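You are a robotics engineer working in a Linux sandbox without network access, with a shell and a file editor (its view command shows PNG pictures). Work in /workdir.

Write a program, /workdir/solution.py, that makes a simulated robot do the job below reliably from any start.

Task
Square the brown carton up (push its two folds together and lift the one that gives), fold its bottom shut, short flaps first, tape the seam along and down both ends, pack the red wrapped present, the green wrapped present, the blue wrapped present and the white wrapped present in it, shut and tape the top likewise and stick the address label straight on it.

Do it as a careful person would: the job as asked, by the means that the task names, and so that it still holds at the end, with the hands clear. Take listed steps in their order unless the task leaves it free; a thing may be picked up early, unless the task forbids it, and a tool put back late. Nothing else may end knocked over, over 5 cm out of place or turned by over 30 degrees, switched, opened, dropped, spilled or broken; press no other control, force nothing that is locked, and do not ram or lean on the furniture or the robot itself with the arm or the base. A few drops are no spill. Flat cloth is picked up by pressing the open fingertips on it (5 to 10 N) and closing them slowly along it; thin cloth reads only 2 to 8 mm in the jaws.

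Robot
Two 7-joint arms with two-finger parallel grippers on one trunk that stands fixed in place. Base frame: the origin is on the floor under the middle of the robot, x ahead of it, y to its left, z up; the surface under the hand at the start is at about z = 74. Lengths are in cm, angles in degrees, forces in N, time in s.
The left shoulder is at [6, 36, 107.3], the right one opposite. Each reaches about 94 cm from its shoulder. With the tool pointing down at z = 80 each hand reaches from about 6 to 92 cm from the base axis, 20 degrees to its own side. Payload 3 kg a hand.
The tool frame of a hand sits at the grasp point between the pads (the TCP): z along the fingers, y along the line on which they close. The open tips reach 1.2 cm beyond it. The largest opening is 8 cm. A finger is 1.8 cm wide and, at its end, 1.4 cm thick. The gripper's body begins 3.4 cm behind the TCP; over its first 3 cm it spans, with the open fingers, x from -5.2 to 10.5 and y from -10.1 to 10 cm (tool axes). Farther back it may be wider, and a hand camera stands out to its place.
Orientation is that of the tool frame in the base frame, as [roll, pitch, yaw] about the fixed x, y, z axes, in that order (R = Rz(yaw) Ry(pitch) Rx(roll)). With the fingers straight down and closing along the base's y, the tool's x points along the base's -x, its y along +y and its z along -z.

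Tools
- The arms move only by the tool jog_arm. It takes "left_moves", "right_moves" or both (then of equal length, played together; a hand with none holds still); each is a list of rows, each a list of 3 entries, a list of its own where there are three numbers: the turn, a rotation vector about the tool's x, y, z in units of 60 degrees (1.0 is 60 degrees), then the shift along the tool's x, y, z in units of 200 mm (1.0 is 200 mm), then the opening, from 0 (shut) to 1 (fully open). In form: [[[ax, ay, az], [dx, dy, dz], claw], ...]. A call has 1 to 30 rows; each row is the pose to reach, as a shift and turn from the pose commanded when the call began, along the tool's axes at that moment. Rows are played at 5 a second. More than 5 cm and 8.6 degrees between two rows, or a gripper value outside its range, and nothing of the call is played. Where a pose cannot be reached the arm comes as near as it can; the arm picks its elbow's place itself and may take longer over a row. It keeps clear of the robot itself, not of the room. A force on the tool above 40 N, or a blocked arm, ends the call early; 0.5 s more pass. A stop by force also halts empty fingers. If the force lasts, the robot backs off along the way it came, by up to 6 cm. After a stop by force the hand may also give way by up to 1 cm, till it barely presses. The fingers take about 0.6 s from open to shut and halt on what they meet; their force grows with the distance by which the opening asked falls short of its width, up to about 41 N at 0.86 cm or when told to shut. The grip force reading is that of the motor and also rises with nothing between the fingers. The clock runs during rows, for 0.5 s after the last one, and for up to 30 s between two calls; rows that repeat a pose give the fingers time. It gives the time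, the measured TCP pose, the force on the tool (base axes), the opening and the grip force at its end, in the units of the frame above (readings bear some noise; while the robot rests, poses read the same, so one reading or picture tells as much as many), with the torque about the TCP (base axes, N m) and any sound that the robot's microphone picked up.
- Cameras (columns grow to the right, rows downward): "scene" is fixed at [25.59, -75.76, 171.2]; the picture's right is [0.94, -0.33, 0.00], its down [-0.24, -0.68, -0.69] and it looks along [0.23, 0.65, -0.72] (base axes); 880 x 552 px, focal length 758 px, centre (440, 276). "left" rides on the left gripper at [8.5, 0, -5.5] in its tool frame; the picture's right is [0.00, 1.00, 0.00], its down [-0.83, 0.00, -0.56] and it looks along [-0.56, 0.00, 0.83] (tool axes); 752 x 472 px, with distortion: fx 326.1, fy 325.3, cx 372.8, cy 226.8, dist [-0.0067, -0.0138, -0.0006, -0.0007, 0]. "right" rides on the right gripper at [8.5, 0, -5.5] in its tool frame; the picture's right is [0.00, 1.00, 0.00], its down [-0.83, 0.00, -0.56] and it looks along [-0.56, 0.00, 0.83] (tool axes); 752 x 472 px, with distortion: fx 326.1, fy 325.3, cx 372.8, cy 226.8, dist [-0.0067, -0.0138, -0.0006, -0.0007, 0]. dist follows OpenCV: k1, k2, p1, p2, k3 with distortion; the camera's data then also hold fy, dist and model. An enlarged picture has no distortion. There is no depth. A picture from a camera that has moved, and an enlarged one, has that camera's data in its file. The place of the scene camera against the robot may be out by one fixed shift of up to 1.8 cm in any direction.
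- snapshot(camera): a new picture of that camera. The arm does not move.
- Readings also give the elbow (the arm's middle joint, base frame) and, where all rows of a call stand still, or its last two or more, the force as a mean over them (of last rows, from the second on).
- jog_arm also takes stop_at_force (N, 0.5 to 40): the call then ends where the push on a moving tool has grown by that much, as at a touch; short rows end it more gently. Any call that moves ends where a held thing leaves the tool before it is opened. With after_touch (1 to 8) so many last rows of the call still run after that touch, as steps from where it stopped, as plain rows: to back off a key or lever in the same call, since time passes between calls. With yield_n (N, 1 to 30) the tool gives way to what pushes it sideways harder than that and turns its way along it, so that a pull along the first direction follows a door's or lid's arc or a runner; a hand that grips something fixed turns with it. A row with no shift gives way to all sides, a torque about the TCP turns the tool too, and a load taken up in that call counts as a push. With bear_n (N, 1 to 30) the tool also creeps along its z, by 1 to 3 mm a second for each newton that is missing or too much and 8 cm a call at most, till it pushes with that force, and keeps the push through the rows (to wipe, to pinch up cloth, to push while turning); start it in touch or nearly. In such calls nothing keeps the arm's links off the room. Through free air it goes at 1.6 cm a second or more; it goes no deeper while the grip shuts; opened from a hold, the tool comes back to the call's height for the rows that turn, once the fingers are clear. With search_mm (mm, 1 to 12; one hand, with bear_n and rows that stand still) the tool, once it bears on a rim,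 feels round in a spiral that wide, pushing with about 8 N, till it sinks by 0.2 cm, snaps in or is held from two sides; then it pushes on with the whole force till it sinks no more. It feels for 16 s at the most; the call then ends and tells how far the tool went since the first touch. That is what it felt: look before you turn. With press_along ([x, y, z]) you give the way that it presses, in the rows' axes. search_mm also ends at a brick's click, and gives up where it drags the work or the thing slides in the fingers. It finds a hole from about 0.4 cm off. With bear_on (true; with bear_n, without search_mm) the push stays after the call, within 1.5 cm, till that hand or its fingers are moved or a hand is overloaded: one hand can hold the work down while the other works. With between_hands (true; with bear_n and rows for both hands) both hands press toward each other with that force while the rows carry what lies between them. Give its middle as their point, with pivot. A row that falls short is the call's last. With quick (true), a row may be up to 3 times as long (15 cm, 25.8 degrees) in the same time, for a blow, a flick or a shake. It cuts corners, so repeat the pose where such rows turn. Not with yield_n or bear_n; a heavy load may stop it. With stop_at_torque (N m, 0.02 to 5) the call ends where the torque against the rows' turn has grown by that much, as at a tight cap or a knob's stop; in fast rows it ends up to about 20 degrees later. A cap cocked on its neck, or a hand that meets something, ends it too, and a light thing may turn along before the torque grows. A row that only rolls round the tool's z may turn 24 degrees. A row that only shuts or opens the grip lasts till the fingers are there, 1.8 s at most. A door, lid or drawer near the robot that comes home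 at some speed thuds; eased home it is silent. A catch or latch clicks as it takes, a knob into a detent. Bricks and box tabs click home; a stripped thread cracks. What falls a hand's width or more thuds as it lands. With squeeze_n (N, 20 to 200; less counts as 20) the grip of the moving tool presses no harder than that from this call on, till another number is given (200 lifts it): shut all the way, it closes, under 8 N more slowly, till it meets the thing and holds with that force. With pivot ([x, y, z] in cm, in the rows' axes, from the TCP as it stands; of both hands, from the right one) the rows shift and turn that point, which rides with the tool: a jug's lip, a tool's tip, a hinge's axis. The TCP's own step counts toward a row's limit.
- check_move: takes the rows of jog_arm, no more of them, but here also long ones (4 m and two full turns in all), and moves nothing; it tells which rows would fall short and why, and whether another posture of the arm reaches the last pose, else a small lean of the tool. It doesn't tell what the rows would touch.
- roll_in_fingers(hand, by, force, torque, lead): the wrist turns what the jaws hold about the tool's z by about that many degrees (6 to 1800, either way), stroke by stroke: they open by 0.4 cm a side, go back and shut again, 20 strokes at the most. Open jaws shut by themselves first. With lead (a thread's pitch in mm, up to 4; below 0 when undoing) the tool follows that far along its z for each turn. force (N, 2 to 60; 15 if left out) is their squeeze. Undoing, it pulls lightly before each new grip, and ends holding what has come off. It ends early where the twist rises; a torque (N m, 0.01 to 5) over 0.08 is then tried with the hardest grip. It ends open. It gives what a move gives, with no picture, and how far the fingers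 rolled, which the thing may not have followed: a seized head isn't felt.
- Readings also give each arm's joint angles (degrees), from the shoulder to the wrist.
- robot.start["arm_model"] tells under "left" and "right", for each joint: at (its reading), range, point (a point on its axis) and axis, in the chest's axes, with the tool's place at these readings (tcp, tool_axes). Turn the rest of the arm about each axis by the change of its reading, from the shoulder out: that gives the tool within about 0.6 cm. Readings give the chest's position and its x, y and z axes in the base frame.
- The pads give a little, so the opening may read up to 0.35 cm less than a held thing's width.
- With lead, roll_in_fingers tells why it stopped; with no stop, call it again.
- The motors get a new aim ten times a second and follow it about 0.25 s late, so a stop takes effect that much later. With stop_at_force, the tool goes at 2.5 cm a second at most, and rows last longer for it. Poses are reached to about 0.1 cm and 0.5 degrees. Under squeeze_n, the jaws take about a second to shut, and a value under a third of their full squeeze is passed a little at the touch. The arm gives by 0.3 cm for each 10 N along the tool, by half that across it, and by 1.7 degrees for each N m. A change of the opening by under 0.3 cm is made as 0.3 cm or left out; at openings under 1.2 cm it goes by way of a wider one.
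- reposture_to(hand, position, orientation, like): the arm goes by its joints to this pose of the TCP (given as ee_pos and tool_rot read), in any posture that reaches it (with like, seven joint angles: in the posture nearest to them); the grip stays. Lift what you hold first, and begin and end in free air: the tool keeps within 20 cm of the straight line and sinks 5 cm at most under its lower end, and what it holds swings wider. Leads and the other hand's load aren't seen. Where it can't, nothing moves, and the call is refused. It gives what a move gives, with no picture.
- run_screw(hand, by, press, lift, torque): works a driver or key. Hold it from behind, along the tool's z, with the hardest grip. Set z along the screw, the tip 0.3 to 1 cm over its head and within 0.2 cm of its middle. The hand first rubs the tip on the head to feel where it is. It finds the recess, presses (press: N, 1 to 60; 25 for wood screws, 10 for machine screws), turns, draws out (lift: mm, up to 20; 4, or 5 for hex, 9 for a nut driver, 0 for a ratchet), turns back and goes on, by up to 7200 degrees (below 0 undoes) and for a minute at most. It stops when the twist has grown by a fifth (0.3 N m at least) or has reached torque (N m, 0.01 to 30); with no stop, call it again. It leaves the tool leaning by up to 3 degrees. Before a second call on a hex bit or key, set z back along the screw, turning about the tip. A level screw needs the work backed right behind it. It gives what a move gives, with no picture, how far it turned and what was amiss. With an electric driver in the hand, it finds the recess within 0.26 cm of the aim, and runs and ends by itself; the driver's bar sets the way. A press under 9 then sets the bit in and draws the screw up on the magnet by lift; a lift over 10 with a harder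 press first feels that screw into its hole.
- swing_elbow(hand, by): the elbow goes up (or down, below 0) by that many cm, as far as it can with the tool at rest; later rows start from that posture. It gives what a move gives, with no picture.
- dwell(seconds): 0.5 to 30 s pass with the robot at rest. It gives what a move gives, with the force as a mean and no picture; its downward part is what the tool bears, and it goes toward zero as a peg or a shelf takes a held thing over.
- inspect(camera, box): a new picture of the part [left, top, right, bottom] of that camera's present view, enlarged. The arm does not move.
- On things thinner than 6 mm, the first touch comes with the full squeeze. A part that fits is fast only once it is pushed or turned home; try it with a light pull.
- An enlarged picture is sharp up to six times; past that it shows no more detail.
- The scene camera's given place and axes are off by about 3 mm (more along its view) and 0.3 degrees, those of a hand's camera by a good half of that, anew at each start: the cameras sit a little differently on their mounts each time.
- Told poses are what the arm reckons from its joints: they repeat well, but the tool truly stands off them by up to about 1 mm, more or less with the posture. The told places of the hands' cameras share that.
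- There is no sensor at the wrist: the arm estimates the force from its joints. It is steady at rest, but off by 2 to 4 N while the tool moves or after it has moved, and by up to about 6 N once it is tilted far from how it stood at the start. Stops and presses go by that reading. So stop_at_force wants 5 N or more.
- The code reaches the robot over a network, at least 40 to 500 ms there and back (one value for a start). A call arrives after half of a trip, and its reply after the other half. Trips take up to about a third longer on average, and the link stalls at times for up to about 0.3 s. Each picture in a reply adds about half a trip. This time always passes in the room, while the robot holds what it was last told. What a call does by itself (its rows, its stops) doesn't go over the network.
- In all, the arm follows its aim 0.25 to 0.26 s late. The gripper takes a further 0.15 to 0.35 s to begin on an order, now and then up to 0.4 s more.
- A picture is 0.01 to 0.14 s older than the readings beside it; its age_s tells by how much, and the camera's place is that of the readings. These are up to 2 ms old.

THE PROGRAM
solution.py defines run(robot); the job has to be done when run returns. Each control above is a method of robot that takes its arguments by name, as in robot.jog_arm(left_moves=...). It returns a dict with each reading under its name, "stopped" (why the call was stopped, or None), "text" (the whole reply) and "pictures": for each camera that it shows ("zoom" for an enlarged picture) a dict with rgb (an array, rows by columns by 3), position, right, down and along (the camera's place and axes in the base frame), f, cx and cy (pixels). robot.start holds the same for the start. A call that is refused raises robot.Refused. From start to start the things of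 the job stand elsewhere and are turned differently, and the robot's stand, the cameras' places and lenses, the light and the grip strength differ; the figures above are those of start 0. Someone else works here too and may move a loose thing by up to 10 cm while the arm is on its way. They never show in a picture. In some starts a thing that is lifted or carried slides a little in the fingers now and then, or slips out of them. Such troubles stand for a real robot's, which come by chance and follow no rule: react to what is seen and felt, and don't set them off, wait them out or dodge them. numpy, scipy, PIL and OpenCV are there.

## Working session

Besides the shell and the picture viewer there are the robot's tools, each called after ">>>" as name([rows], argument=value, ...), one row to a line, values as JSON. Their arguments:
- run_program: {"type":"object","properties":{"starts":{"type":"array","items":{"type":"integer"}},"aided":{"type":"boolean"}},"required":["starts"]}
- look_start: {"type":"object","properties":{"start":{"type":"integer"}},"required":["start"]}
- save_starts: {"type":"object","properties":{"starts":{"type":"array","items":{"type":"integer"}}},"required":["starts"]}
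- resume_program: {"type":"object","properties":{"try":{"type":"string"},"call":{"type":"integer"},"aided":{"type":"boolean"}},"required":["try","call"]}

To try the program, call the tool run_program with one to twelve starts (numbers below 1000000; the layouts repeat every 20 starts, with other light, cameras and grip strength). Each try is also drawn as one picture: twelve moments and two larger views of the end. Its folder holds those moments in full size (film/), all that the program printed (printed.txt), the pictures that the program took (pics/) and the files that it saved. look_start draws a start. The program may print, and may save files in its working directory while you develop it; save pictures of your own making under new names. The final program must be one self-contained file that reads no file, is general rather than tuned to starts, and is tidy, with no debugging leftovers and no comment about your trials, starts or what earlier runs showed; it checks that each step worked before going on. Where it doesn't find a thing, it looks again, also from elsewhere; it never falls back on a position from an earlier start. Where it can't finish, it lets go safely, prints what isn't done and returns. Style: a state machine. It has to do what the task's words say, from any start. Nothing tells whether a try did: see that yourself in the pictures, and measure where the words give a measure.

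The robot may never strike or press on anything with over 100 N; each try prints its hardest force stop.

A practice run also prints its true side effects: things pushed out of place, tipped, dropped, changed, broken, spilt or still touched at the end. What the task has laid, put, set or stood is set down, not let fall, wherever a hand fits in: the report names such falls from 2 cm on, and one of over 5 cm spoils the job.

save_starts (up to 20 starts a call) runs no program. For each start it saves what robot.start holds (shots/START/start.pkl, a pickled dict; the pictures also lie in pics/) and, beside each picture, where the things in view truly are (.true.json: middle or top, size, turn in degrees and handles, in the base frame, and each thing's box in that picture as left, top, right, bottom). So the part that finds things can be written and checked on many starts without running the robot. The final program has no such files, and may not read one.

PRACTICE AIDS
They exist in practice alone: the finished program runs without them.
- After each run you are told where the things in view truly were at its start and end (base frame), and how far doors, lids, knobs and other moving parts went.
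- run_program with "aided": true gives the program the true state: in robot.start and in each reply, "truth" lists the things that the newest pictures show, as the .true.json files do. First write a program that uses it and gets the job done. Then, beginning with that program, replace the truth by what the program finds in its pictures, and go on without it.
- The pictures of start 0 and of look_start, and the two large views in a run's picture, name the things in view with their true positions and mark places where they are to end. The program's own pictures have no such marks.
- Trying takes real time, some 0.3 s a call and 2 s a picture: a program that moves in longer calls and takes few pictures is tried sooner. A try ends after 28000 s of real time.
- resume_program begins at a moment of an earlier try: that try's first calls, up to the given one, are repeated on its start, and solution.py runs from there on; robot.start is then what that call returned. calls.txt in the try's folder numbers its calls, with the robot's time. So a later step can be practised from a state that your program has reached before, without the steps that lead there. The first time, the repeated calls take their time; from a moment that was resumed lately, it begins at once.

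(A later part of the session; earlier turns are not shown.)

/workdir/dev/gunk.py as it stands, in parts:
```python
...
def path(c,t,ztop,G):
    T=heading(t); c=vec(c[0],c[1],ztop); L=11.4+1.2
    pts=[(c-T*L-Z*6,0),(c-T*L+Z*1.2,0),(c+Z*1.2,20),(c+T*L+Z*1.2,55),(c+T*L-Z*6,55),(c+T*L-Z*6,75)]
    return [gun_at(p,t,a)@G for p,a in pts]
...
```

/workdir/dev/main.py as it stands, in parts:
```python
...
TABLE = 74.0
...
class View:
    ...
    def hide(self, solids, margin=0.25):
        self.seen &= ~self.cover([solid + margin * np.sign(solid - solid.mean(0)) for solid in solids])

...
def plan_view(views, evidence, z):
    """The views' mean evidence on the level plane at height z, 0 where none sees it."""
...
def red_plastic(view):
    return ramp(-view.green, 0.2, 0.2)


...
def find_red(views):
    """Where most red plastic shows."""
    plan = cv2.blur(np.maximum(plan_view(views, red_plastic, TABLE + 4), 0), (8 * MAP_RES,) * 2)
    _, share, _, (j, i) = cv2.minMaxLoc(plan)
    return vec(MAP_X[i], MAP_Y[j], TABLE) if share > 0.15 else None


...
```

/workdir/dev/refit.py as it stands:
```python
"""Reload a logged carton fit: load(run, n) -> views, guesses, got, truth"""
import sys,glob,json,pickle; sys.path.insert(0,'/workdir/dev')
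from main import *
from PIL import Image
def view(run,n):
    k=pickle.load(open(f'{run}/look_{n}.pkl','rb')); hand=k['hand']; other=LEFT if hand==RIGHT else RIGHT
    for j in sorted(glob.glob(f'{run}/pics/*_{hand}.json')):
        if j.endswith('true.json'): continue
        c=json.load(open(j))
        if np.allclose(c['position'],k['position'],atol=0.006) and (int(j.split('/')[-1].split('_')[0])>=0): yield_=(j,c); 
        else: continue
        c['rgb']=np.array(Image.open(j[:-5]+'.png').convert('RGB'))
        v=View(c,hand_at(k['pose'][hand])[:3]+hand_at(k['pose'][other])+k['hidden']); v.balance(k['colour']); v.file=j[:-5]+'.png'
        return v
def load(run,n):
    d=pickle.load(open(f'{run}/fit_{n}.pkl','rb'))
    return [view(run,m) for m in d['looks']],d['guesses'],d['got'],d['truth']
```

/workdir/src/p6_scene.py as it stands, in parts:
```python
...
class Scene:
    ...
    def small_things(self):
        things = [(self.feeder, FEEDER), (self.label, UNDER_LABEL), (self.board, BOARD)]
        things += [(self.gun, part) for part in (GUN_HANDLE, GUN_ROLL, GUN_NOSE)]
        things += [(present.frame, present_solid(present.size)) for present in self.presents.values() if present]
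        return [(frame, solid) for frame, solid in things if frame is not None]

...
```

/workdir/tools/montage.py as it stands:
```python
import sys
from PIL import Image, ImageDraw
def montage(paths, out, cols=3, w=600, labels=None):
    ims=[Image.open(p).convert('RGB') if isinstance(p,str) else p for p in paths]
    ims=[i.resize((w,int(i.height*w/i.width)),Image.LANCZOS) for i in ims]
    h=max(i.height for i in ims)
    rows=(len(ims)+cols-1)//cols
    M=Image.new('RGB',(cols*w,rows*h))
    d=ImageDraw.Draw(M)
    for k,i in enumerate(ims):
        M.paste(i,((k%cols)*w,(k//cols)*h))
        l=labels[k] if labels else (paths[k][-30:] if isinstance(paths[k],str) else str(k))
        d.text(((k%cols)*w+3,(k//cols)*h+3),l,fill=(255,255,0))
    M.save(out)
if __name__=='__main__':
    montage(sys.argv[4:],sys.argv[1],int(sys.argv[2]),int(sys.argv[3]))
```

```bash
cd /workdir; cat > /tmp/a.py <<'E'
import sys; sys.path.insert(0,'/workdir/dev'); sys.path.insert(0,'/workdir/tools')
from refit import *
from montage import montage
import pickle
run='runs/085_start341'
st=pickle.load(open(sorted(glob.glob(run+'/state_343_*'))[0],'rb'))
sc=st['job']['scene']; print('edge',sc.edge,sc.right_end,sc.left_end)
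vs=[view(run,n) for n in (346,347)]
for v in vs: v.hide([f@s for f,s in sc.small_things()])
print(find_red(vs))
plan=plan_view(vs,red_plastic,TABLE+4)
ims=[Image.open(v.file) for v in vs]+[Image.fromarray(np.uint8((red_plastic(v)*v.seen+1)*127)) for v in vs]+[Image.fromarray(np.uint8((plan[::-1,::-1]+1)*127))]
montage(ims,'view/m.png',3,500)
E
python /tmp/a.py; cat src/p6_scene.py src/p5_poses.py
```

```text
edge 29.333333333333368 -71.0000000000002 54.33333333333135
[26.66666667 14.33333333 74.        ]


# ---------------------------------------------------------------- room to work in

WALL = box((0, 120), (0, 50), (0, 100))
LEAFLET = box((0, 15), (-21, 21), (0, 28.2))


def cloud(solids):
    """Points about 1.5 cm apart on the lines between each solid's corners, as far as they are low enough to hit."""
    points = []
    for solid in solids:
        first, second = np.triu_indices(len(solid))
        shares = np.linspace(0, 1, 7)[:, None, None]
        points.append((solid[first] * shares + solid[second] * (1 - shares)).reshape(-1, 3))
    points = np.concatenate(points)
    rim = np.concatenate(solids)
    points = np.vstack([rim, points[np.unique(np.floor(points / 2.5), axis=0, return_index=True)[1]]])
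    return points[points[:, 2] < TABLE + 30]


def clearances(points, things):
    """Distance of the points from each (frame, solid), below 0 inside it."""
    distances = []
    for frame, solid in things:
        local = frame.inv() @ points
        beyond = np.maximum(solid.min(0) - local, local - solid.max(0))
        if solid is GUN_ROLL:
            beyond = np.c_[np.hypot(*(local - solid.mean(0))[:, :2].T) - 5.4, beyond[:, 2]]
        distances.append((np.linalg.norm(np.maximum(beyond, 0), axis=1) + np.minimum(beyond.max(1), 0)).min())
    return np.array(distances)


def room_beside(carton, grasp):
    """How far a hand that comes down to this pose stays from the carton."""
    return clearances(cloud(hand_at(grasp) + hand_at(grasp.up(4))), carton.parts()).min()


def arm_strain(pose):
    """Small while the left wrist is well within its range and away from its shoulder."""
    turn, reach = wrap(facing(pose) + 55), np.linalg.norm(pose @ WRIST - SHOULDER[LEFT])
    return (turn / 130) ** 8 + abs(turn) / 1000 + max(35 - reach, 0) / 25


class Scene:
    """Where the things around the carton are."""

    def __init__(self):
        self.edge = self.right_end = self.left_end = None
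        self.leaflet = self.gun = self.gun_home = self.label = self.feeder = self.board = None
        self.presents = {}

    def small_things(self):
        things = [(self.feeder, FEEDER), (self.label, UNDER_LABEL), (self.board, BOARD)]
        things += [(self.gun, part) for part in (GUN_HANDLE, GUN_ROLL, GUN_NOSE)]
        things += [(present.frame, present_solid(present.size)) for present in self.presents.values() if present]
        return [(frame, solid) for frame, solid in things if frame is not None]

    def obstacles(self):
        things = self.small_things() + [(level(0, self.left_end, 0), WALL)]
        if self.leaflet:
            things.append((self.leaflet @ Pose([0, 0, 0], rot(Y, LEAFLET_LEAN)), LEAFLET))
        return things

    def crowding(self, points, carton=None, room=2.5):
        things = self.obstacles() + (carton.parts() if carton else [])
        return np.sum(np.maximum(room - clearances(points, things), 0) ** 2)

    def best_place(self, poses, solids, yaws, wish, lacks=lambda frame: ()):
        """(x, y, yaw) of a level frame in which these (hand, pose) pairs and solids have room and easy reach."""
        points = cloud(solids + [solid for _, pose in poses for solid in hand_at(pose)])
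        wrists = np.array([pose @ WRIST for _, pose in poses])
        shoulders = np.array([SHOULDER[hand] for hand, _ in poses])

        def comfort(p):
            frame = level(*p, 0)
            reach = np.linalg.norm(frame @ wrists - shoulders, axis=1)
            from_other = np.hypot(*(frame @ wrists - shoulders * (1, -1, 1))[:, :2].T)
            excess = vec((EASY_REACH[0] - reach.min()) / 5, 30 - reach.min(), (reach.max() - EASY_REACH[1]) / 3,
                         26 - from_other.min(), self.edge + 15 - p[0], yaws[0] - p[2], p[2] - yaws[1], *lacks(frame))
            detour = np.sum(((p - wish) / (30, 30, 60)) ** 2)
            return -self.crowding(frame @ points) - np.sum(np.maximum(excess, 0) ** 2) - detour
        starts = [start for yaw in np.linspace(*yaws, 4) for start in sorted(
            box(self.edge + np.arange(15, 30, 4), wish[1] + np.arange(-16, 17, 4), (yaw,)), key=comfort)[-2:]]
        return max((climb(comfort, start, (2, 2, 4), 3) for start in starts), key=lambda result: result[1])[0]

    def place_for_squaring(self, flat):
        table = level(0, 0, 0)
        poses = [(hand, table @ beside_fold(sign, 1)) for hand, sign in SIGN.items()]
        poses.append((LEFT, level(-1, -5, 90, TABLE + 14) @ at_lying_flap(12, 0)))
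        return level(*self.best_place(poses, [table @ FLAT], (-95, -72), vec(*flat.p[:2], -85)))

    def risk(self, poses, carton):
        """Under 1 if the right arm has room and reach for these poses."""
        solids, excess = [], []
        for pose in poses:
            wrist, hand = pose @ WRIST, hand_at(pose)
            reach, elbow = np.linalg.norm(wrist - SHOULDER[RIGHT]), (wrist + SHOULDER[RIGHT]) / 2 + 6 * Z
            solids += hand + [np.vstack([end + 5 * CORNERS for end in (wrist, elbow)])]
            excess += [3 * (TABLE + 0.3 - np.concatenate(hand)[:, 2].min()), (33 - reach) / 2, reach - 76,
                       (abs(wrap(facing(pose) - 40)) - 130) / 5, 20 * (0.6 + pose.R[2, 2])]
        return self.crowding(cloud(solids), carton, 1.2) + np.sum(np.maximum(excess, 0) ** 2)

    def safest(self, options, poses_of, carton):
        """The option with the most upright hand among those that are safe, None if there is none."""
        options = sorted(options, key=lambda option: poses_of(*option)[0].R[2, 2])
        return next((option for option in options if self.risk(poses_of(*option), carton) < 1), None)

    def pull_for(self, gun, carton):
        """How to shift a fallen gun: off its rim, out from behind the carton, or toward its place."""
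        away, solids = -carton.frame.R[:, 1], gun_solids(gun)
        if abs(gun.R[2, 2]) < 0.5:
            side = -8 * unit(gun.R[:, 2] * (1, 1, 0))
            return min((side, -side), key=lambda way: self.crowding(cloud(solids) + way, carton, 1) - way @ side / 50)
        beside = min((np.concatenate(solids) - carton.frame.p) @ away)
        if beside < 10:
            return away * (14 - beside)
        way = (self.gun_home.p - gun.p) * (1, 1, 0)
        way += away * max(18 - beside - way @ away, 0)
        return way * min(1, 15 / np.linalg.norm(way))

    def place_on_board(self, yaw, grip, size, carton):
        """The frame with the most room for a present that the left hand holds at this pose within it."""
        def cost(place):
            solids = hand_at(place @ grip) + [place @ present_solid(size)]
            return self.crowding(cloud(solids), carton, 3) + arm_strain(place @ grip)
        return min((level(*(self.board @ point)[:2], yaw + turn, TABLE + BOARD[-1, 2])
                    for point in box((-5.5, 0, 5.5), (-4.5, 0, 4.5), (0,)) for turn in (0, -45, 45)), key=cost)

    def way_to_slide(self, flat, goal):
        """Frames of the flat carton on a way that bends round what it would meet."""
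        outline = cloud([FLAT])

        def way(bend):
            return [flat.toward(goal, share).moved(vec(*bend, 0) * sin(180 * share))
                    for share in np.linspace(0, 1, 13)[1:]]
        bend, _ = climb(lambda b: -sum(self.crowding(frame @ outline) for frame in way(b)) - b @ b / 4,
                        (0, 0), (2, 2), 2)
        return way(bend)

    def place_for_taping(self, z, wish):
        """For the bottom, with the carton on its flaps, there must also be room to turn it over."""
        frame = level(0, 0, 0, z)
        guns = frame @ [gun_on_lid(*station) for station in (
            (14, -6, 0, GUN_BESIDE_WALL), (14, -6, 0), (12.4, 2.8, 0), (-13.2, -1.8, 66), (-13.2, 1.2, 55),
            (-12, -5, 66), (-15, -5, 30), (-15, -4, 10, GUN_BESIDE_WALL))]
        poses = [(RIGHT, gun @ GUN_GRIP) for gun in guns]
        solids = [solid for gun in guns for solid in gun_solids(gun)] + [drum(0, 0, 14, (TABLE, TABLE + 8))]
        if z == ON_FLAPS:
            poses += [(hand, squeeze_wall(sign, height, turn, 1.5)) for hand, sign in SIGN.items()
                      for height, turn in ((FLIP_GRIP_Z, 0), (FLIP_END_Z, 180))]
            solids.append(box((-11, 11), (-15.5, 15.5), (TABLE + 6, TABLE + 10)))

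        to_gun = unit((self.gun_home @ GUN_GRIP @ WRIST - SHOULDER[RIGHT]) * (1, 1, 0))

        def lacks(place):
            """Room for the gun's handle beside the right shoulder, and for the right arm beside the left wrist."""
            handle, wrist = place @ guns[3] @ GUN_TAIL, place @ frame @ on_long_flaps(90) @ WRIST
            return (2 * ((12.5 if z == ON_FLAPS else 9.5) - np.hypot(*(handle - SHOULDER[RIGHT])[:2])),
                    20 - np.cross(to_gun, wrist - SHOULDER[RIGHT])[2])
        return level(*self.best_place(poses, solids, (0, 21 if z == ON_FLAPS else 28), vec(*wish[:2], 15), lacks), z)


# ---------------------------------------------------------------- hand poses

TIP = vec(0, 0, 1.2)
TIP_EDGE = vec(0.9, 0, 1.2)
CAMERA = Pose([8.5, 0, -5.5], np.column_stack([(0, 1, 0), (-0.8268, 0, -0.5625), (-0.5625, 0, 0.8268)]))
WRIST = vec(0, 0, -21)
SIGN = {LEFT: 1, RIGHT: -1}
SHOULDER = {LEFT: vec(6, 36, 107.3), RIGHT: vec(6, -36, 107.3)}
EASY_REACH = (36, 73)


def tool(point, R, opening=None, offset=TIP):
    """The hand pose that puts its fingertips (or another point of it) there."""
    return Pose(np.asarray(point, float) - R @ offset, R, opening)


def facing(pose):
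    """The yaw of a hand that points about down."""
    return bearing(-pose.R[:, 0])


def leaning(yaw, lean):
    """Like down(yaw), with the hand leaning away from its camera."""
    return down(yaw) @ rot(Y, lean)


def aim_camera(position, target, up):
    along = unit(np.subtract(target, position))
    downward = unit(along * (up @ along) - up)
    return Pose(position, np.column_stack([np.cross(downward, along), downward, along])) @ CAMERA.inv()


def within_reach(hand, pose, reach=EASY_REACH):
    """The pose, shifted on the level if it is too far from the shoulder or too near to it."""
    offset = pose @ WRIST - SHOULDER[hand]
    distance = np.hypot(*offset[:2])
    wanted = np.clip(distance, *np.sqrt(np.maximum(np.square(reach) - offset[2] ** 2, 0)))
    return pose.moved(vec(*offset[:2], 0) * (wanted / distance - 1))


def aloft(pose):
    """The left hand at carrying height above this pose, but not so near its shoulder that the elbow swings back."""
    return within_reach(LEFT, pose.at_height(TABLE + 25), (43, np.inf))


def left_wrist_bend(pose):
    """Seen from above, how far the fingers point to the right of the left arm's line; near 0 the wrist locks."""
    return wrap(bearing(pose @ WRIST - SHOULDER[LEFT]) - bearing(pose.R[:, 2]))


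def overlook(sign, centre, z, yaw=65):
    """Fingers down beside the centre, on the left (+1) or right, the camera looking across it."""
    return Pose([*(centre[:2] - 13 * heading(-sign * yaw)[:2]), z], down(-sign * yaw), 8)


# In the flat carton's frame; sign +1 is the fold beside the short panel, the one that gives.

FLAT_HALF, FLAT_CREASE = 18.5, vec(3.5, 0, 0.35)
FOLD_CONTACT = vec(-0.9, 0, 0.5)


def beside_fold(sign, gap, z=1.4):
    return Pose([-sign * (FLAT_HALF + 0.9 + gap), 0, z], down(90 - 90 * sign), 4)


def fold_lifted(angle, preload):
    return beside_fold(1, -preload).moved(22 * vec(1 - cos(angle), 0, sin(angle)))


def folds_opened(sign, corner, roll, tilt):
    """At a fold while the tube, opened to this corner angle, rolls on its lower crease."""
    if sign > 0:
        point = vec(-22 * cos(corner - roll) - 0.5, 0, 22 * sin(corner - roll))
        lean = rot(X, -0.25 * tilt) @ rot(Y, -0.83 * tilt)  # askew, or the left wrist would come straight
    else:
        point, lean = vec(15 * cos(roll) + 0.1, 0, 15 * sin(roll) + 0.5), rot(Y, tilt)
    return tool(FLAT_CREASE + point, lean @ down(90 - 90 * sign), 4, FOLD_CONTACT)


def at_lying_flap(out, rise, pitch=62, opening=5):
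    """In a frame on the crease of the lying tube's upper bottom flap, x into the tube."""
    return Pose([-out, 0, rise], rot(Y, -pitch) @ down(-90), opening)


# In the standing carton's frame.

def against_flap(angle, radius, tilt, half_width, face):
    """(inward, up) from the crease of a fingertip that touches a flap's outer (+1) or inner (-1) face."""
    normal, corner = vec(cos(angle), -sin(angle)), half_width * vec(cos(tilt), sin(tilt))
    on_flap = radius * vec(sin(angle), cos(angle)) - (face + 1) * SKIN * normal
    return on_flap - face * corner * np.clip(3 * normal @ corner, -1, 1)


def at_short(end, y, inward, z):
    """Shut fingers over a short flap."""
    return tool([end * (11 - inward), y, z], rot(Y, 35 * end) @ down(-90), 0)


def push_short(end, y, angle):
    return at_short(end, y, *against_flap(angle, np.interp(angle, (90, 128), (4.5, 4)), 35, 1.4, 1))


def at_long(side, inward, z, tilt):
    return tool([0, side * (7.5 - inward), z + LONG_CREASE], rot(X, -side * tilt) @ down(-90 * side), 0)


def push_long_in(side, angle):
    radius, tilt = np.interp(angle, (-20, 0, 50, 90), (7, 6.5, 6.5, 5)), np.interp(angle, (30, 90), (35, 50))
    return at_long(side, *against_flap(angle, radius, tilt, 0.9, 1), tilt)


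def push_long_out(side, angle):
    return at_long(side, *against_flap(angle, 6, 10, 0.9, -1), 10)


def on_long_flap(angle, radius):
    """(distance from the seam, height) of a point on a long flap's outer face."""
    return (HALF_WIDTH - radius * sin(angle) + SKIN * cos(angle),
            LONG_CREASE + radius * cos(angle) + SKIN * sin(angle))


def pinch_right_flap(angle):
    return Pose([0, -HALF_WIDTH + 5.5 * sin(angle), 5.9], down(0), 4)


def press_short_flaps(x, z, lean):
    """One finger on each short flap, close to the left long flap."""
    return tool([x, 4.4 + z * sin(lean), z], rot(X, -lean) @ down(-90), 8)


def on_long_edge(side, angle, rise=-0.5, tilt=None):
    """Shut fingertips on a long flap's free edge: pushing its face instead would tip the carton over."""
    tilt = tilt or np.interp(angle, (0, 40, 66, 90), (20, 35, 45, 55))
    tilt = min(tilt, 38) if side > 0 else tilt  # more would bend the left wrist to its stop
    (y, z), slope = on_long_flap(angle, FLAP - 0.9), max(tilt, 90 - angle)
    return tool([-3.3 * side, side * (y - 0.9 * cos(slope)), z + 0.9 * sin(slope) + rise],
                rot(X, -side * tilt) @ down(-90 * side), 0)


def on_long_flaps(angle, rise=0):
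    """At the near end, one finger on each long flap."""
    y, z = on_long_flap(angle, 5.3)
    return tool([-7, 0, z + rise], rot(Y, -15) @ down(0), min(2 * y, 8), TIP_EDGE)


def hold_beside_tape(rise):
    return tool([5, 4.5, LID + rise], rot(X, -25) @ down(-90), 5, TIP_EDGE)


GUN_GRIP = Pose([-4.1, -1.77, 0], leaning(0, 8), 0)
GUN_BESIDE_WALL = -(HALF_WIDTH + SKIN + 4)


def gun_raised(share):
    """In the frame in which the gun lies: raised about its nose and rolled, so that it does not sag in the jaws."""
    R, nose = rot(Y, 20 * share) @ rot(X, 55 * share), GUN_ROLLER - 2.9 * Z
    return tool(nose + np.hypot(*R[:2, 2]) * Z, R, offset=nose)


def gun_way(first, last):
    """The gun's frames from one to the other, with its roller on a straight line."""
    roller = Pose(GUN_ROLLER)
    return [(first @ roller).toward(last @ roller, share) @ roller.inv() for share in np.linspace(0, 1, 7)]


def gun_on_lid(x, rise, tilt, y=0):
    """The gun's frame with its roller's axis at x on the seam, the handle tilted toward -x."""
    return tool([x, y, LID + rise], rot(Y, -tilt) @ np.column_stack([-Z, X, -Y]), offset=GUN_ROLLER)


def on_gun_roll(gun, yaw, lean, swing):
    """Shut fingertips on top of the roll of a gun that lies flat, leans or stands on its rim.

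    The hand leans toward its shoulder, or in a direction swung so far from that."""
    top = min(2.6 / max(abs(gun.R[2, 2]), 0.1), 5.4 / max(np.hypot(*gun.R[:2, 2]), 0.1))
    hub = gun @ (GUN_HUB.mean(0) * (1, 1, 0))
    return tool(hub + top * Z, rot(heading(bearing(hub - SHOULDER[RIGHT]) + swing - 90), lean) @ down(yaw), 0)


def on_gun_tail(lean, twist, back=0):
    """In the gun's frame: at the end of its handle, where the gun can swing between the pads."""
    return tool([-13.2, -1.77, 0], leaning(0, lean) @ rot(Z, twist), 6, (0.4 + back) * Z)


def lay_by_tail(slope, lean, twist):
    """In the frame in which the gun is to lie: its nose is on the table and its handle this far from upright."""
    rise = 29.6 * cos(slope) + 3.1 * sin(slope) - 2.9
    return Pose([15.4 - 28.6 * sin(slope), -1.77, rise], leaning(0, lean) @ rot(Z, twist), 0)


FLIP_GRIP_Z, FLIP_Z, FLIP_END_Z = TABLE + 11.2, TABLE + 18.5, TABLE + 6.7


def squeeze_wall(side, z, turn, gap, yaw=0):
    """Open fingertips on a long wall of a carton turned about its cross axis; z counts from the frame."""
    tilt, carton = 15 * cos(turn), Pose([0, 0, z], rot(Z, yaw) @ rot(Y, turn))
    point = [0, side * (HALF_WIDTH + SKIN + gap + 0.9 * abs(sin(tilt))), 0]
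    return carton @ tool(point, rot(X, -side * (90 - tilt)) @ down(-90 * side), 8)


def tip_label(skew, angle):
    """Holding the label's near end while the rest, standing on its far end, is tipped to this angle."""
    bend = [5.2 - 7.6 * cos(angle), 3.6, LID + 7.6 * sin(angle)]
    held = tool(bend, rot(Y, np.interp(angle, (0, 57), (-20, skew / 5 - 50))) @ down(-90), 0, TIP + 2.4 * Z)
    return held @ tool(TIP, rot(Y, skew), 0)


def under_label(skew, inward, rise, opening):
    """In the label's frame, with the lower finger's tip this far past its free end, the hand skewed to the left."""
    return tool([LABEL[0, 0] + inward, 0, rise], rot(Y, -50) @ leaning(-90, skew), opening, TIP - opening / 2 * Y)
```

View /workdir/view/m.png

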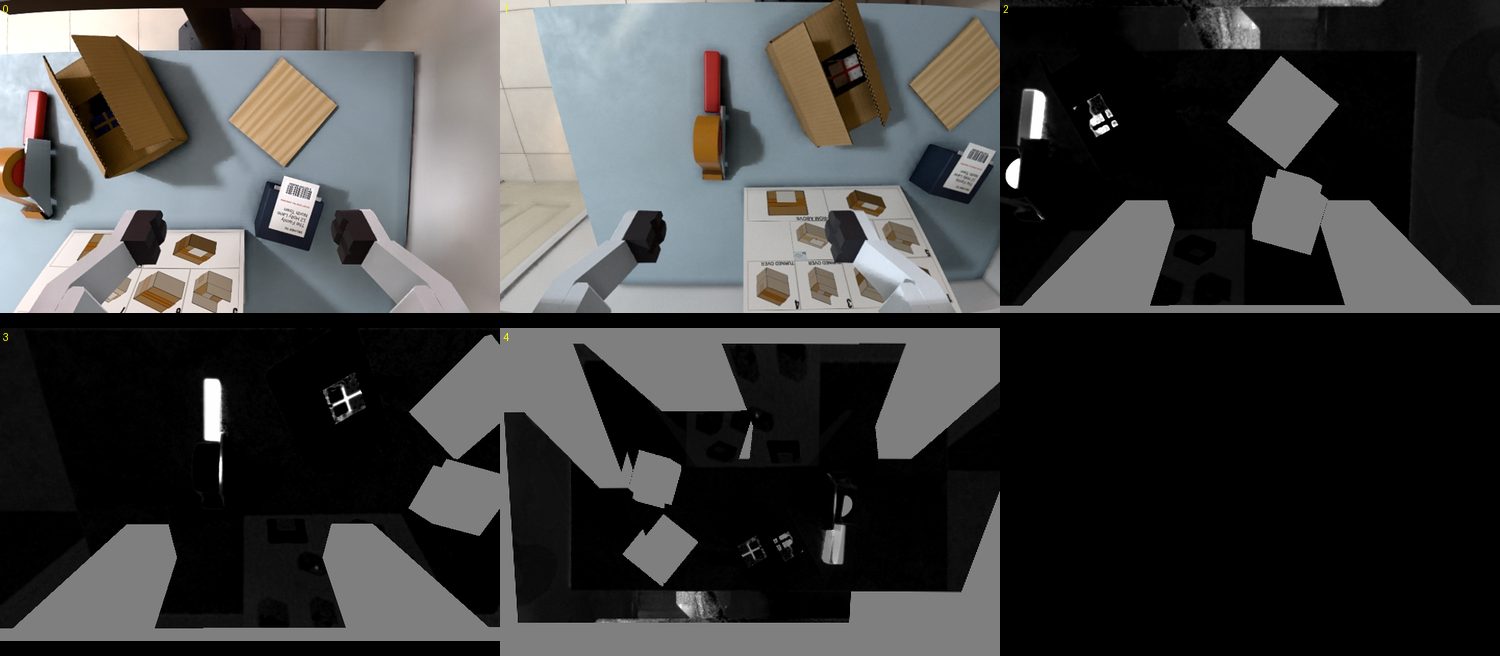

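```bash
cd /workdir; sed -n '/>square/,/>look_again/p' runs/085_start330/log.txt | cut -c1-330 | head -30; echo; sed -n '/>square/,/>look_again/p' runs/085_start324/log.txt | cut -c1-330 | head -16; grep -l "square.*40\|TROUBLE.*square" runs/*/brief.txt | tr '\n' ' '
```

```text
== >square #33 t50 
#34 t53  square:1417 | l[54.8,13.2,109.8] F[0,4,0] o6.8 g0 q[10,12,15,96,1,94,-5] | r[51.0,-28.3,111.0] F[0,0,0] o6.8 g0 q[6,-11,4,123,0,79,-16]
#35 t54  square:1417 | l[55.4,9.0,99.3] F[1,2,2] o4.88 g0 q[11,12,19,114,-6,63,-42] | r[51.2,-31.9,99.7] F[0,-2,1] o4.96 g0 q[7,-8,-2,139,-2,53,-57]
#36 t56  square:1417 | l[55.7,7.0,90.0] F[0,2,1] o3.96 g0 q[10,20,20,121,-10,41,-59] | r[51.4,-33.6,90.0] F[0,-1,2] o3.96 g0 q[7,2,-4,146,0,33,-81]
#37 snapshot left follow_flat:1387 square:1418
#38 snapshot right follow_flat:1387 square:1418
#39 t59  square:1421 | l[56.3,7.0,78.0] F[-1,0,2] o3.96 g0 q[14,35,15,119,-18,29,-54] | r[51.6,-33.5,78.0] F[1,-1,0] o3.96 g0 q[6,21,-2,144,3,15,-83]
#40 t61  square:1422 | l[56.4,7.0,75.4] F[-1,1,1] o3.96 g0 q[15,38,14,117,-19,26,-54] | r[51.6,-33.5,75.5] F[-1,-1,1] o3.96 g0 q[5,26,-2,143,4,12,-83]
#41 t63  square:1424 | l[56.3,6.0,75.4] F[1,17,3] o4.0 g0 q[16,39,14,116,-20,28,-52] | r[51.7,-32.4,75.4] F[-1,-17,1] o3.96 g0 q[7,26,-2,142,3,12,-81]
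#42 t69  square:1425 | l[55.9,2.0,88.4] F[2,18,9] o4.0 g0 q[15,26,20,115,-13,42,-53]
== #42 ['square:1425'] l[2,18,9] r[-2,-20,-1]
#43 t74  square:1426 | l[55.2,-2.6,92.4] F[0,3,-1] o3.96 g0 q[-2,27,38,114,16,40,-75] | r[52.5,-25.3,87.8] F[0,-3,0] o3.96 g0 q[-20,9,27,142,54,34,-124]
#44 t78  square:1428 | l[55.4,-3.0,93.1] F[1,4,-2] o3.96 g0 q[-8,30,43,114,25,40,-82] | r[53.0,-21.6,89.4] F[2,-3,3] o3.96 g1 q[-20,10,30,140,65,39,-131] stopped in row 11 (left hand): the force on the tool changed by as much as was asked; the commanded pose now lies on the row's lin
#45 t80  square:1431 | l[55.4,-1.5,91.7] F[2,4,0] o3.96 g0 q[-1,27,36,115,14,40,-74] | r[52.2,-26.8,87.0] F[1,-2,2] o3.96 g1 q[-19,10,26,143,50,32,-122] stopped in row 7 (right hand): the force on the tool passed its limit at 40 N (the readings are from after the stop); the commande
== #45 ['square:1431'] stopped in row 7 (right hand): the force on the tool passed its limit at 40 N (the readings are from after the stop); the commande
== TROUBLE #45 square stopped in row 7 (right hand): the force on the tool passed its limit at 40 N (the readings are from after the stop)
#46 t83  let_go:2091 | l[56.3,0.8,97.1] F[0,2,0] o3.96 g0 q[-5,21,38,114,16,47,-76]
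#47 t85  let_go:2091 | l[56.3,0.8,103.3] F[-1,2,1] o3.96 g0 q[-7,15,39,111,18,55,-75]
#48 t88  let_go:2091 | r[51.9,-29.6,92.2] F[1,0,1] o3.96 g0 q[-21,0,23,144,46,41,-119]
#49 t90  let_go:2091 | r[51.9,-29.6,103.3] F[0,-2,0] o3.96 g0 q[-22,-13,20,140,40,57,-109]
== >look_again #49 t90 

== >square #18 t29 
#19 t33  square:1417 | l[54.6,11.6,107.4] F[3,-1,0] o6.33 g0 q[15,11,12,101,0,87,-10] | r[53.1,-29.8,108.3] F[0,0,1] o6.31 g0 q[12,-7,-4,124,-2,73,-29]
#20 t36  square:1417 | l[54.8,5.4,94.0] F[-1,0,0] o4.04 g0 q[15,15,18,121,-6,45,-51] | r[56.4,-35.4,94.0] F[1,-1,1] o4.0 g0 q[9,4,-8,136,1,41,-92]
#21 t37  square:1417 | l[54.8,5.4,90.0] F[1,0,1] o4.04 g0 q[15,19,17,121,-8,41,-50] | r[56.3,-35.4,90.1] F[-1,0,0] o4.0 g0 q[9,8,-8,136,2,35,-92]
#22 snapshot left follow_flat:1387 square:1418
#23 snapshot right follow_flat:1387 square:1418
#24 t40  square:1421 | l[54.7,5.7,78.0] F[1,0,0] o4.04 g0 q[18,34,12,120,-15,27,-46] | r[56.2,-35.0,78.0] F[0,0,2] o4.0 g0 q[9,26,-7,135,9,20,-97]
#25 t41  square:1422 | l[54.7,5.7,75.4] F[1,-1,0] o4.04 g0 q[19,37,11,119,-16,25,-45] | r[56.2,-35.0,75.5] F[-1,0,2] o4.0 g0 q[8,30,-6,134,9,17,-98]
#26 t44  square:1424 | l[54.8,4.7,75.4] F[0,14,3] o4.05 g1 q[20,38,11,117,-16,26,-44] | r[56.2,-34.0,75.4] F[1,-16,-1] o4.0 g0 q[10,30,-6,134,9,16,-96]
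#27 t47  square:1425 | l[54.9,3.8,82.0] F[1,4,0] o4.04 g0 q[19,30,14,118,-14,34,-45] stopped in row 14 (right hand): the force on the tool passed its limit at 40 N (the readings are from after the stop); the command
== #27 ['square:1425'] stopped in row 14 (right hand): the force on the tool passed its limit at 40 N (the readings are from after the stop); the command
== TROUBLE #27 square stopped in row 14 (right hand): the force on the tool passed its limit at 40 N (the readings are from after the stop)
#28 t50  let_go:2091 | l[54.9,3.6,88.0] F[1,0,0] o4.04 g0 q[17,23,17,119,-11,40,-47] heard:thud
== #28 ['let_go:2091'] heard:thud
#29 t53  let_go:2091 | l[54.9,3.6,103.3] F[1,-1,-2] o4.04 g0 q[15,9,19,113,-4,59,-52]
#30 t56  let_go:2091 | r[56.1,-34.0,81.3] F[0,-1,0] o4.0 g0 q[11,20,-8,137,6,23,-94]
runs/046_start5/brief.txt runs/059_start101/brief.txt runs/059_start104/brief.txt runs/061_start120/brief.txt runs/061_start124/brief.txt runs/061_start126/brief.txt runs/063_start134/brief.txt runs/067_start192/brief.txt runs/074_start194/brief.txt runs/080_start261/brief.txt runs/080_start266/brief.txt runs/080_start268/brief.txt runs/080_start271/brief.txt runs/080_start272/brief.txt runs/080_start275/brief.txt runs/080_start276/brief.txt runs/080_start277/brief.txt runs/080_start278/brief.txt runs/080_start279/brief.txt runs/080_start297/brief.txt runs/085_start324/brief.txt runs/085_start330/brief.txt 
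```

```bash
cd /workdir; cat src/p4_carton.py; cat runs/085_start330/brief.txt | cut -c1-200; ls runs/085_start330 runs/085_start330/film; tail -20 runs/085_start330/calls.txt | cut -c1-200
```

```text
# ---------------------------------------------------------------- the carton
# Its frame lies in the middle of the upper short creases, x along the long walls. Flap angles count inward
# from upright. Side +1 is the long flap at +y, end +1 the short flap at +x.

HALF_LENGTH, HALF_WIDTH, SKIN, FLAP = 11.2, 7.7, 0.2, 7.5
LONG_CREASE, LID, FLUTES_PER_CM = 0.35, 0.6, 1.3
ON_FLAPS, ON_BOTTOM = TABLE + 17.3, TABLE + 9.95


class Carton:
    """The standing carton: its frame, its shear and the angles of its upper flaps."""

    def __init__(self, frame, shear=0, long=(0, 0), short=(0, 0)):
        self.frame, self.shear = frame, shear
        self.long, self.short = dict(zip((1, -1), long)), dict(zip((1, -1), short))

    @classmethod
    def of(cls, params, z):
        return cls(level(*params[:3], z), params[3], params[4:6], params[6:8])

    def params(self):
        return vec(*self.frame.p[:2], self.frame.yaw, self.shear, *self.long.values(), *self.short.values())

    def flap(self, index, angle):
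        """(frame, solid) of an upper flap at this angle: the long ones at +y and -y, the short ones at +x and -x."""
        sign, across = (1, -1)[index % 2], heading(90 - self.shear)
        crease, axis, half_width = ((sign * HALF_WIDTH * across + LONG_CREASE * Z, -sign * X, 11) if index < 2
                                    else (sign * HALF_LENGTH * X, sign * across, 7.3))
        frame = Pose(crease, rot(axis, -angle) @ np.column_stack([axis, np.cross(Z, axis), Z]))
        return self.frame @ frame, box((-half_width, half_width), (-SKIN, SKIN), (0, FLAP))

    def parts(self):
        """(frame, solid) of the body and the flaps."""
        body = box((-HALF_LENGTH - SKIN, HALF_LENGTH + SKIN), (-HALF_WIDTH - SKIN, HALF_WIDTH + SKIN),
                   (TABLE - self.frame.p[2], LONG_CREASE)) @ np.array([X, heading(90 - self.shear), Z])
        return [(self.frame, body)] + [self.flap(*flap) for flap in enumerate(self.params()[4:])]

    def solids(self):
        return [frame @ solid for frame, solid in self.parts()]

    def between_short_flaps(self, y):
        """The x of the middle of the gap between the short flaps."""
        return FLAP * (sin(self.short[-1]) - sin(self.short[1])) / 2 + y * sin(np.clip(self.shear, -3, 3))

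    def placed(self, frame):
        return Carton(frame, self.shear, self.long.values(), self.short.values())


def flutes(view, frame, solid):
    """How strongly the flutes of the card, which show only in a cut edge, show along this flap's free edge."""
    if unit(frame.inv() @ view.position - FLAP * Z)[2] < 0.1:
        return 0
    x = np.linspace(-1, 1, 4)[:, None] * (solid[-1, 0] - 2.8) + np.linspace(-2.3, 2.3, 47)
    edge = view.project(frame @ (x[..., None] * X + FLAP * Z))
    light = sample(view.light, edge)
    light = (light - light.mean(1, keepdims=True)) * np.hanning(47)
    finer, at, coarser = (abs(np.mean(light * np.exp(2j * np.pi * x * (FLUTES_PER_CM + detuning)), 1))
                          for detuning in (0.45, 0, -0.45))
    strength = 4 * at - 2 * (finer + coarser)
    plain = sample(view.warm, edge).std(1) < 0.25 + strength  # unlike the dots of a wrapping paper
    return np.median(strength * plain)


def flap_angle(views, carton, index):
    """A flap hardly shows in the silhouette, so its free edge is sought; where none shows, the belief stands."""
    belief = carton.params()[4 + index]
    angles = np.arange(-80 if index < 2 else -12, 15 if belief < -45 else 80, 1.5)
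    if index >= 2 and min(carton.long.values()) > 26:
        return belief
    scores = [sum(flutes(view, *carton.flap(index, angle)) for view in views) for angle in angles]
    return angles[np.argmax(scores)] if max(scores) > (0.05 if belief > 75 else 0.02) else belief


def fit_carton(views, guess):
    """The carton near this guess that fills the most cardboard in the pictures, and how well it matches."""
    def carton(params):
        return Carton.of(params, guess.frame.p[2])

    def fitted(params, spread):
        return fit(views, cardboard, lambda p: carton(p).solids(), params, spread)
    params, _ = fitted(guess.params(), (3, 3, 8, 0, 0, 0, 0, 0))
    for _ in range(3):
        outlined, match = fitted(params, (0.5, 0.5, 2, 4, 6, 6, 6, 6))
        params = np.r_[outlined[:4], [flap_angle(views, carton(outlined), index) for index in range(4)]]
        if abs(params - outlined).max() < 8:
            break
    return carton(params), match


def taped_share(views, frame):
    """How much of the seam shows the tape, which is warmer in colour than the card on either side of it."""
    points = frame @ box(np.arange(-10, 10.1, 1), (-5, -0.7, 0.7, 5), (LID,)).reshape(-1, 4, 3)
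    taped = []
    for view in views:
        warm = sample(view.warm, view.project(points))
        taped.append(warm[:, 1:3].min(1) - warm[:, ::3].mean(1) > 0.25)
    return np.mean(np.any(taped, 0))


def find_inside(views, name, frame):
    """About where in the carton's frame a present shows inside it, None if it does not."""
    grid, points = box(np.arange(-44, 45) / 4, np.arange(-30, 31) / 4, (-5,)).reshape(89, 61, 3), []
    for view in views:
        paper = sample(wrapping(view, name), view.project(frame @ grid)) > 0
        points += list(grid[cv2.erode(np.uint8(paper), np.ones((5, 5)), borderValue=0) > 0])
    return np.mean(points, 0) if len(points) > 20 else None


def best_carton(views, guesses, least_match=0.6):
    """The first guess whose long flaps show their cut edges once it is fitted, else the last."""
    for guess in guesses:
        carton, match = fit_carton(views, guess)
        if sum(flutes(view, *flap) for view in views for flap in carton.parts()[1:3]) > 0.1:
            break
    return carton if match > least_match else None


def lying_solid(x, y, yaw, corner):
    """The carton as a tube on its front wall, opened to this corner angle; x, y is that wall's middle."""
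    lean = 2 * HALF_WIDTH * vec(cos(corner), 0, sin(corner))
    wall = box((-HALF_LENGTH - 0.1, HALF_LENGTH + 0.1), (-12.5, 12.5), (0,))
    return level(x, y, yaw) @ np.vstack([wall, wall + lean + 2 * SKIN * Z])


def find_lying_carton(views, flat):
    """(x, y, yaw, corner angle) of the opened tube that was this flat carton."""
    start = (*(flat @ vec(-7.5, 0, 0))[:2], flat.yaw, 65)
    params, match = fit(views, cardboard, lambda p: [lying_solid(*p)], start, (3, 3, 8, 12))
    return params if match > 0.45 and params[3] > 35 else None
>survey #0 t0 
 #3 find_gun  [63.5,-42.8,9.3] 
 #3 find_flat_carton  [61.5,-13.4,-89.9] err[-0.0,0.1,0.1] z74.2
>slide_carton #3 t2 
 #18 find_flat_carton  [54.4,-13.3,-97.6] err[-0.1,0.2,-0.6] z74.2
#25 ['slide_carton:1407'] r[-7,-4,19]
 #33 find_flat_carton  [53.6,-13.3,-96.1] err[0.1,0.1,-0.1] z74.2
>square #33 t50 
#42 ['square:1425'] l[2,18,9] r[-2,-20,-1]
#45 ['square:1431'] stopped in row 7 (right hand): the force on the tool passed its limit at 40 N (the readings are from after the stop); the commande
TROUBLE #45 square stopped in row 7 (right hand): the force on the tool passed its limit at 40 N (the readings are from after the stop)
>look_again #49 t90 
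>stand_up #49 t90 
 #54 find_lying_carton  NONE [53.6,-9.8,84.8]-94.0 th72
 #58 find_flat_carton  NONE true[53.6,-9.8,84.8]-94.0 tilt72
 #62 find_flat_carton  NONE true[53.6,-9.8,84.8]-94.0 tilt72
 #66 find_flat_carton  NONE true[53.6,-9.8,84.8]-94.0 tilt72
TROUBLE #66 stand_up the flat carton was not found
>look_again #66 t110 
>stand_up #66 t110 
 #70 find_lying_carton  NONE [53.6,-9.8,84.8]-94.0 th72
 #74 find_flat_carton  NONE true[53.6,-9.8,84.8]-94.0 tilt72
 #78 find_flat_carton  NONE true[53.6,-9.8,84.8]-94.0 tilt72
 #82 find_flat_carton  NONE true[53.6,-9.8,84.8]-94.0 tilt72
TROUBLE #82 stand_up the flat carton was not found
>look_again #82 t128 
>stand_up #82 t128 
 #86 find_lying_carton  NONE [53.6,-9.8,84.8]-94.0 th72
 #90 find_flat_carton  NONE true[53.6,-9.8,84.8]-94.0 tilt72
 #94 find_flat_carton  NONE true[53.6,-9.8,84.8]-94.0 tilt72
 #98 find_flat_carton  NONE true[53.6,-9.8,84.8]-94.0 tilt72
TROUBLE #98 stand_up the flat carton was not found
>look_again #98 t147 
>stand_up #98 t147 
 #103 find_lying_carton  NONE [53.6,-9.8,84.8]-94.0 th72
 #107 find_flat_carton  NONE true[53.6,-9.8,84.8]-94.0 tilt72
 #111 find_flat_carton  NONE true[53.6,-9.8,84.8]-94.0 tilt72
 #115 find_flat_carton  NONE true[53.6,-9.8,84.8]-94.0 tilt72
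TROUBLE #115 stand_up the flat carton was not found
END #115 t170 real331 elbow35/54 margin(28, 'rJ4#36') done0
runs/085_start330:
brief.txt
calls.txt
film
film.png
log.txt
look_102.pkl
look_103.pkl
look_106.pkl
look_107.pkl
look_110.pkl
look_111.pkl
look_114.pkl
look_115.pkl
look_17.pkl
look_18.pkl
look_2.pkl
look_22.pkl
look_23.pkl
look_3.pkl
look_32.pkl
look_33.pkl
look_37.pkl
look_38.pkl
look_53.pkl
look_54.pkl
look_57.pkl
look_58.pkl
look_61.pkl
look_62.pkl
look_65.pkl
look_66.pkl
look_69.pkl
look_7.pkl
look_70.pkl
look_73.pkl
look_74.pkl
look_77.pkl
look_78.pkl
look_8.pkl
look_81.pkl
look_82.pkl
look_85.pkl
look_86.pkl
look_89.pkl
look_90.pkl
look_93.pkl
look_94.pkl
look_97.pkl
look_98.pkl
main_used.py
pics
printed.txt
solution.py
state_0_0.0.pkl
state_33_49.8.pkl
state_3_2.5.pkl
state_49_90.3.pkl
state_66_110.5.pkl
state_82_128.4.pkl
state_98_146.9.pkl

runs/085_start330/film:
00_0s.png
01_15s.png
02_33s.png
03_45s.png
04_56s.png
05_74s.png
06_88s.png
07_104s.png
08_118s.png
09_132s.png
10_160s.png
11_171s.png
96 146.9 s jog_arm
97 147.1 s snapshot
98 147.5 s snapshot
99 150.8 s jog_arm
100 153.3 s jog_arm
101 155.1 s reposture_to
102 155.3 s snapshot
103 155.8 s snapshot
104 158.0 s jog_arm
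105 159.8 s jog_arm
106 160.0 s snapshot
107 160.4 s snapshot
108 162.5 s jog_arm
109 163.9 s jog_arm
110 164.1 s snapshot
111 164.5 s snapshot
112 167.5 s jog_arm
113 169.8 s jog_arm
114 170.0 s snapshot
115 170.4 s snapshot
```

```bash
cd /workdir; for f in $(grep -l "TROUBLE.*square" runs/*/brief.txt); do echo "$(dirname $f | cut -c6-): $(grep -h "square" $f | grep -v "^>" | grep -v "l\[.*r\[" | cut -c1-130 | head -2 | tr '\n' '|') $(tail -1 $f | grep -o 'done.*')"; done; python tools/montage.py view/m.png 3 600 runs/085_start330/film/0[456]*.png runs/085_start330/pics/053_left.png runs/085_start330/pics/054_right.png runs/085_start330/pics/058_right.png; cat runs/085_start330/calls.txt | sed -n 40,47p
```

```text
046_start5: #30 ['square:1046'] stopped in row 5 (left hand): the force on the tool passed its limit at 40 N (the readings are from after the |TROUBLE #30 square stopped in row 5 (left hand): the force on the tool passed its limit at 40 N (the readings are from after the s| done0
059_start104: #28 ['square:1133'] l[-2,17,11]|#30 ['square:1135'] stopped in row 11 (left hand): the force on the tool passed its limit at 40 N (the readings are from after the| done0
061_start124: #28 ['square:1193'] stopped in row 14 (left hand): the force on the tool passed its limit at 40 N (the readings are from after the|TROUBLE #28 square stopped in row 14 (left hand): the force on the tool passed its limit at 40 N (the readings are from after the | done8
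067_start192: #19 ['square:1383'] stopped in row 13 (left hand): the force on the tool passed its limit at 40 N (the readings are from after the|TROUBLE #19 square stopped in row 13 (left hand): the force on the tool passed its limit at 40 N (the readings are from after the | done9
080_start268: #42 ['square:1409'] stopped in row 14 (right hand): the force on the tool passed its limit at 40 N (the readings are from after th|TROUBLE #42 square stopped in row 14 (right hand): the force on the tool passed its limit at 40 N (the readings are from after the| done10
085_start324: #27 ['square:1425'] stopped in row 14 (right hand): the force on the tool passed its limit at 40 N (the readings are from after th|TROUBLE #27 square stopped in row 14 (right hand): the force on the tool passed its limit at 40 N (the readings are from after the| done11
085_start330: #45 ['square:1431'] stopped in row 7 (right hand): the force on the tool passed its limit at 40 N (the readings are from after the|TROUBLE #45 square stopped in row 7 (right hand): the force on the tool passed its limit at 40 N (the readings are from after the | done0
40 60.8 s jog_arm
41 63.1 s jog_arm
42 68.6 s jog_arm
43 74.4 s jog_arm
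44 77.8 s jog_arm
45 79.9 s jog_arm
46 83.0 s jog_arm
47 84.8 s jog_armTraceback (most recent call last):
  File "/workdir/tools/montage.py", line 16, in <module>
    montage(sys.argv[4:],sys.argv[1],int(sys.argv[2]),int(sys.argv[3]))
    ~~~~~~~^^^^^^^^^^^^^^^^^^^^^^^^^^^^^^^^^^^^^^^^^^^^^^^^^^^^^^^^^^^^
  File "/workdir/tools/montage.py", line 4, in montage
    ims=[Image.open(p).convert('RGB') if isinstance(p,str) else p for p in paths]
         ~~~~~~~~~~^^^
    fp = builtins.open(filename, "rb")
FileNotFoundError: [Errno 2] No such file or directory: 'runs/085_start330/pics/053_left.png'
```

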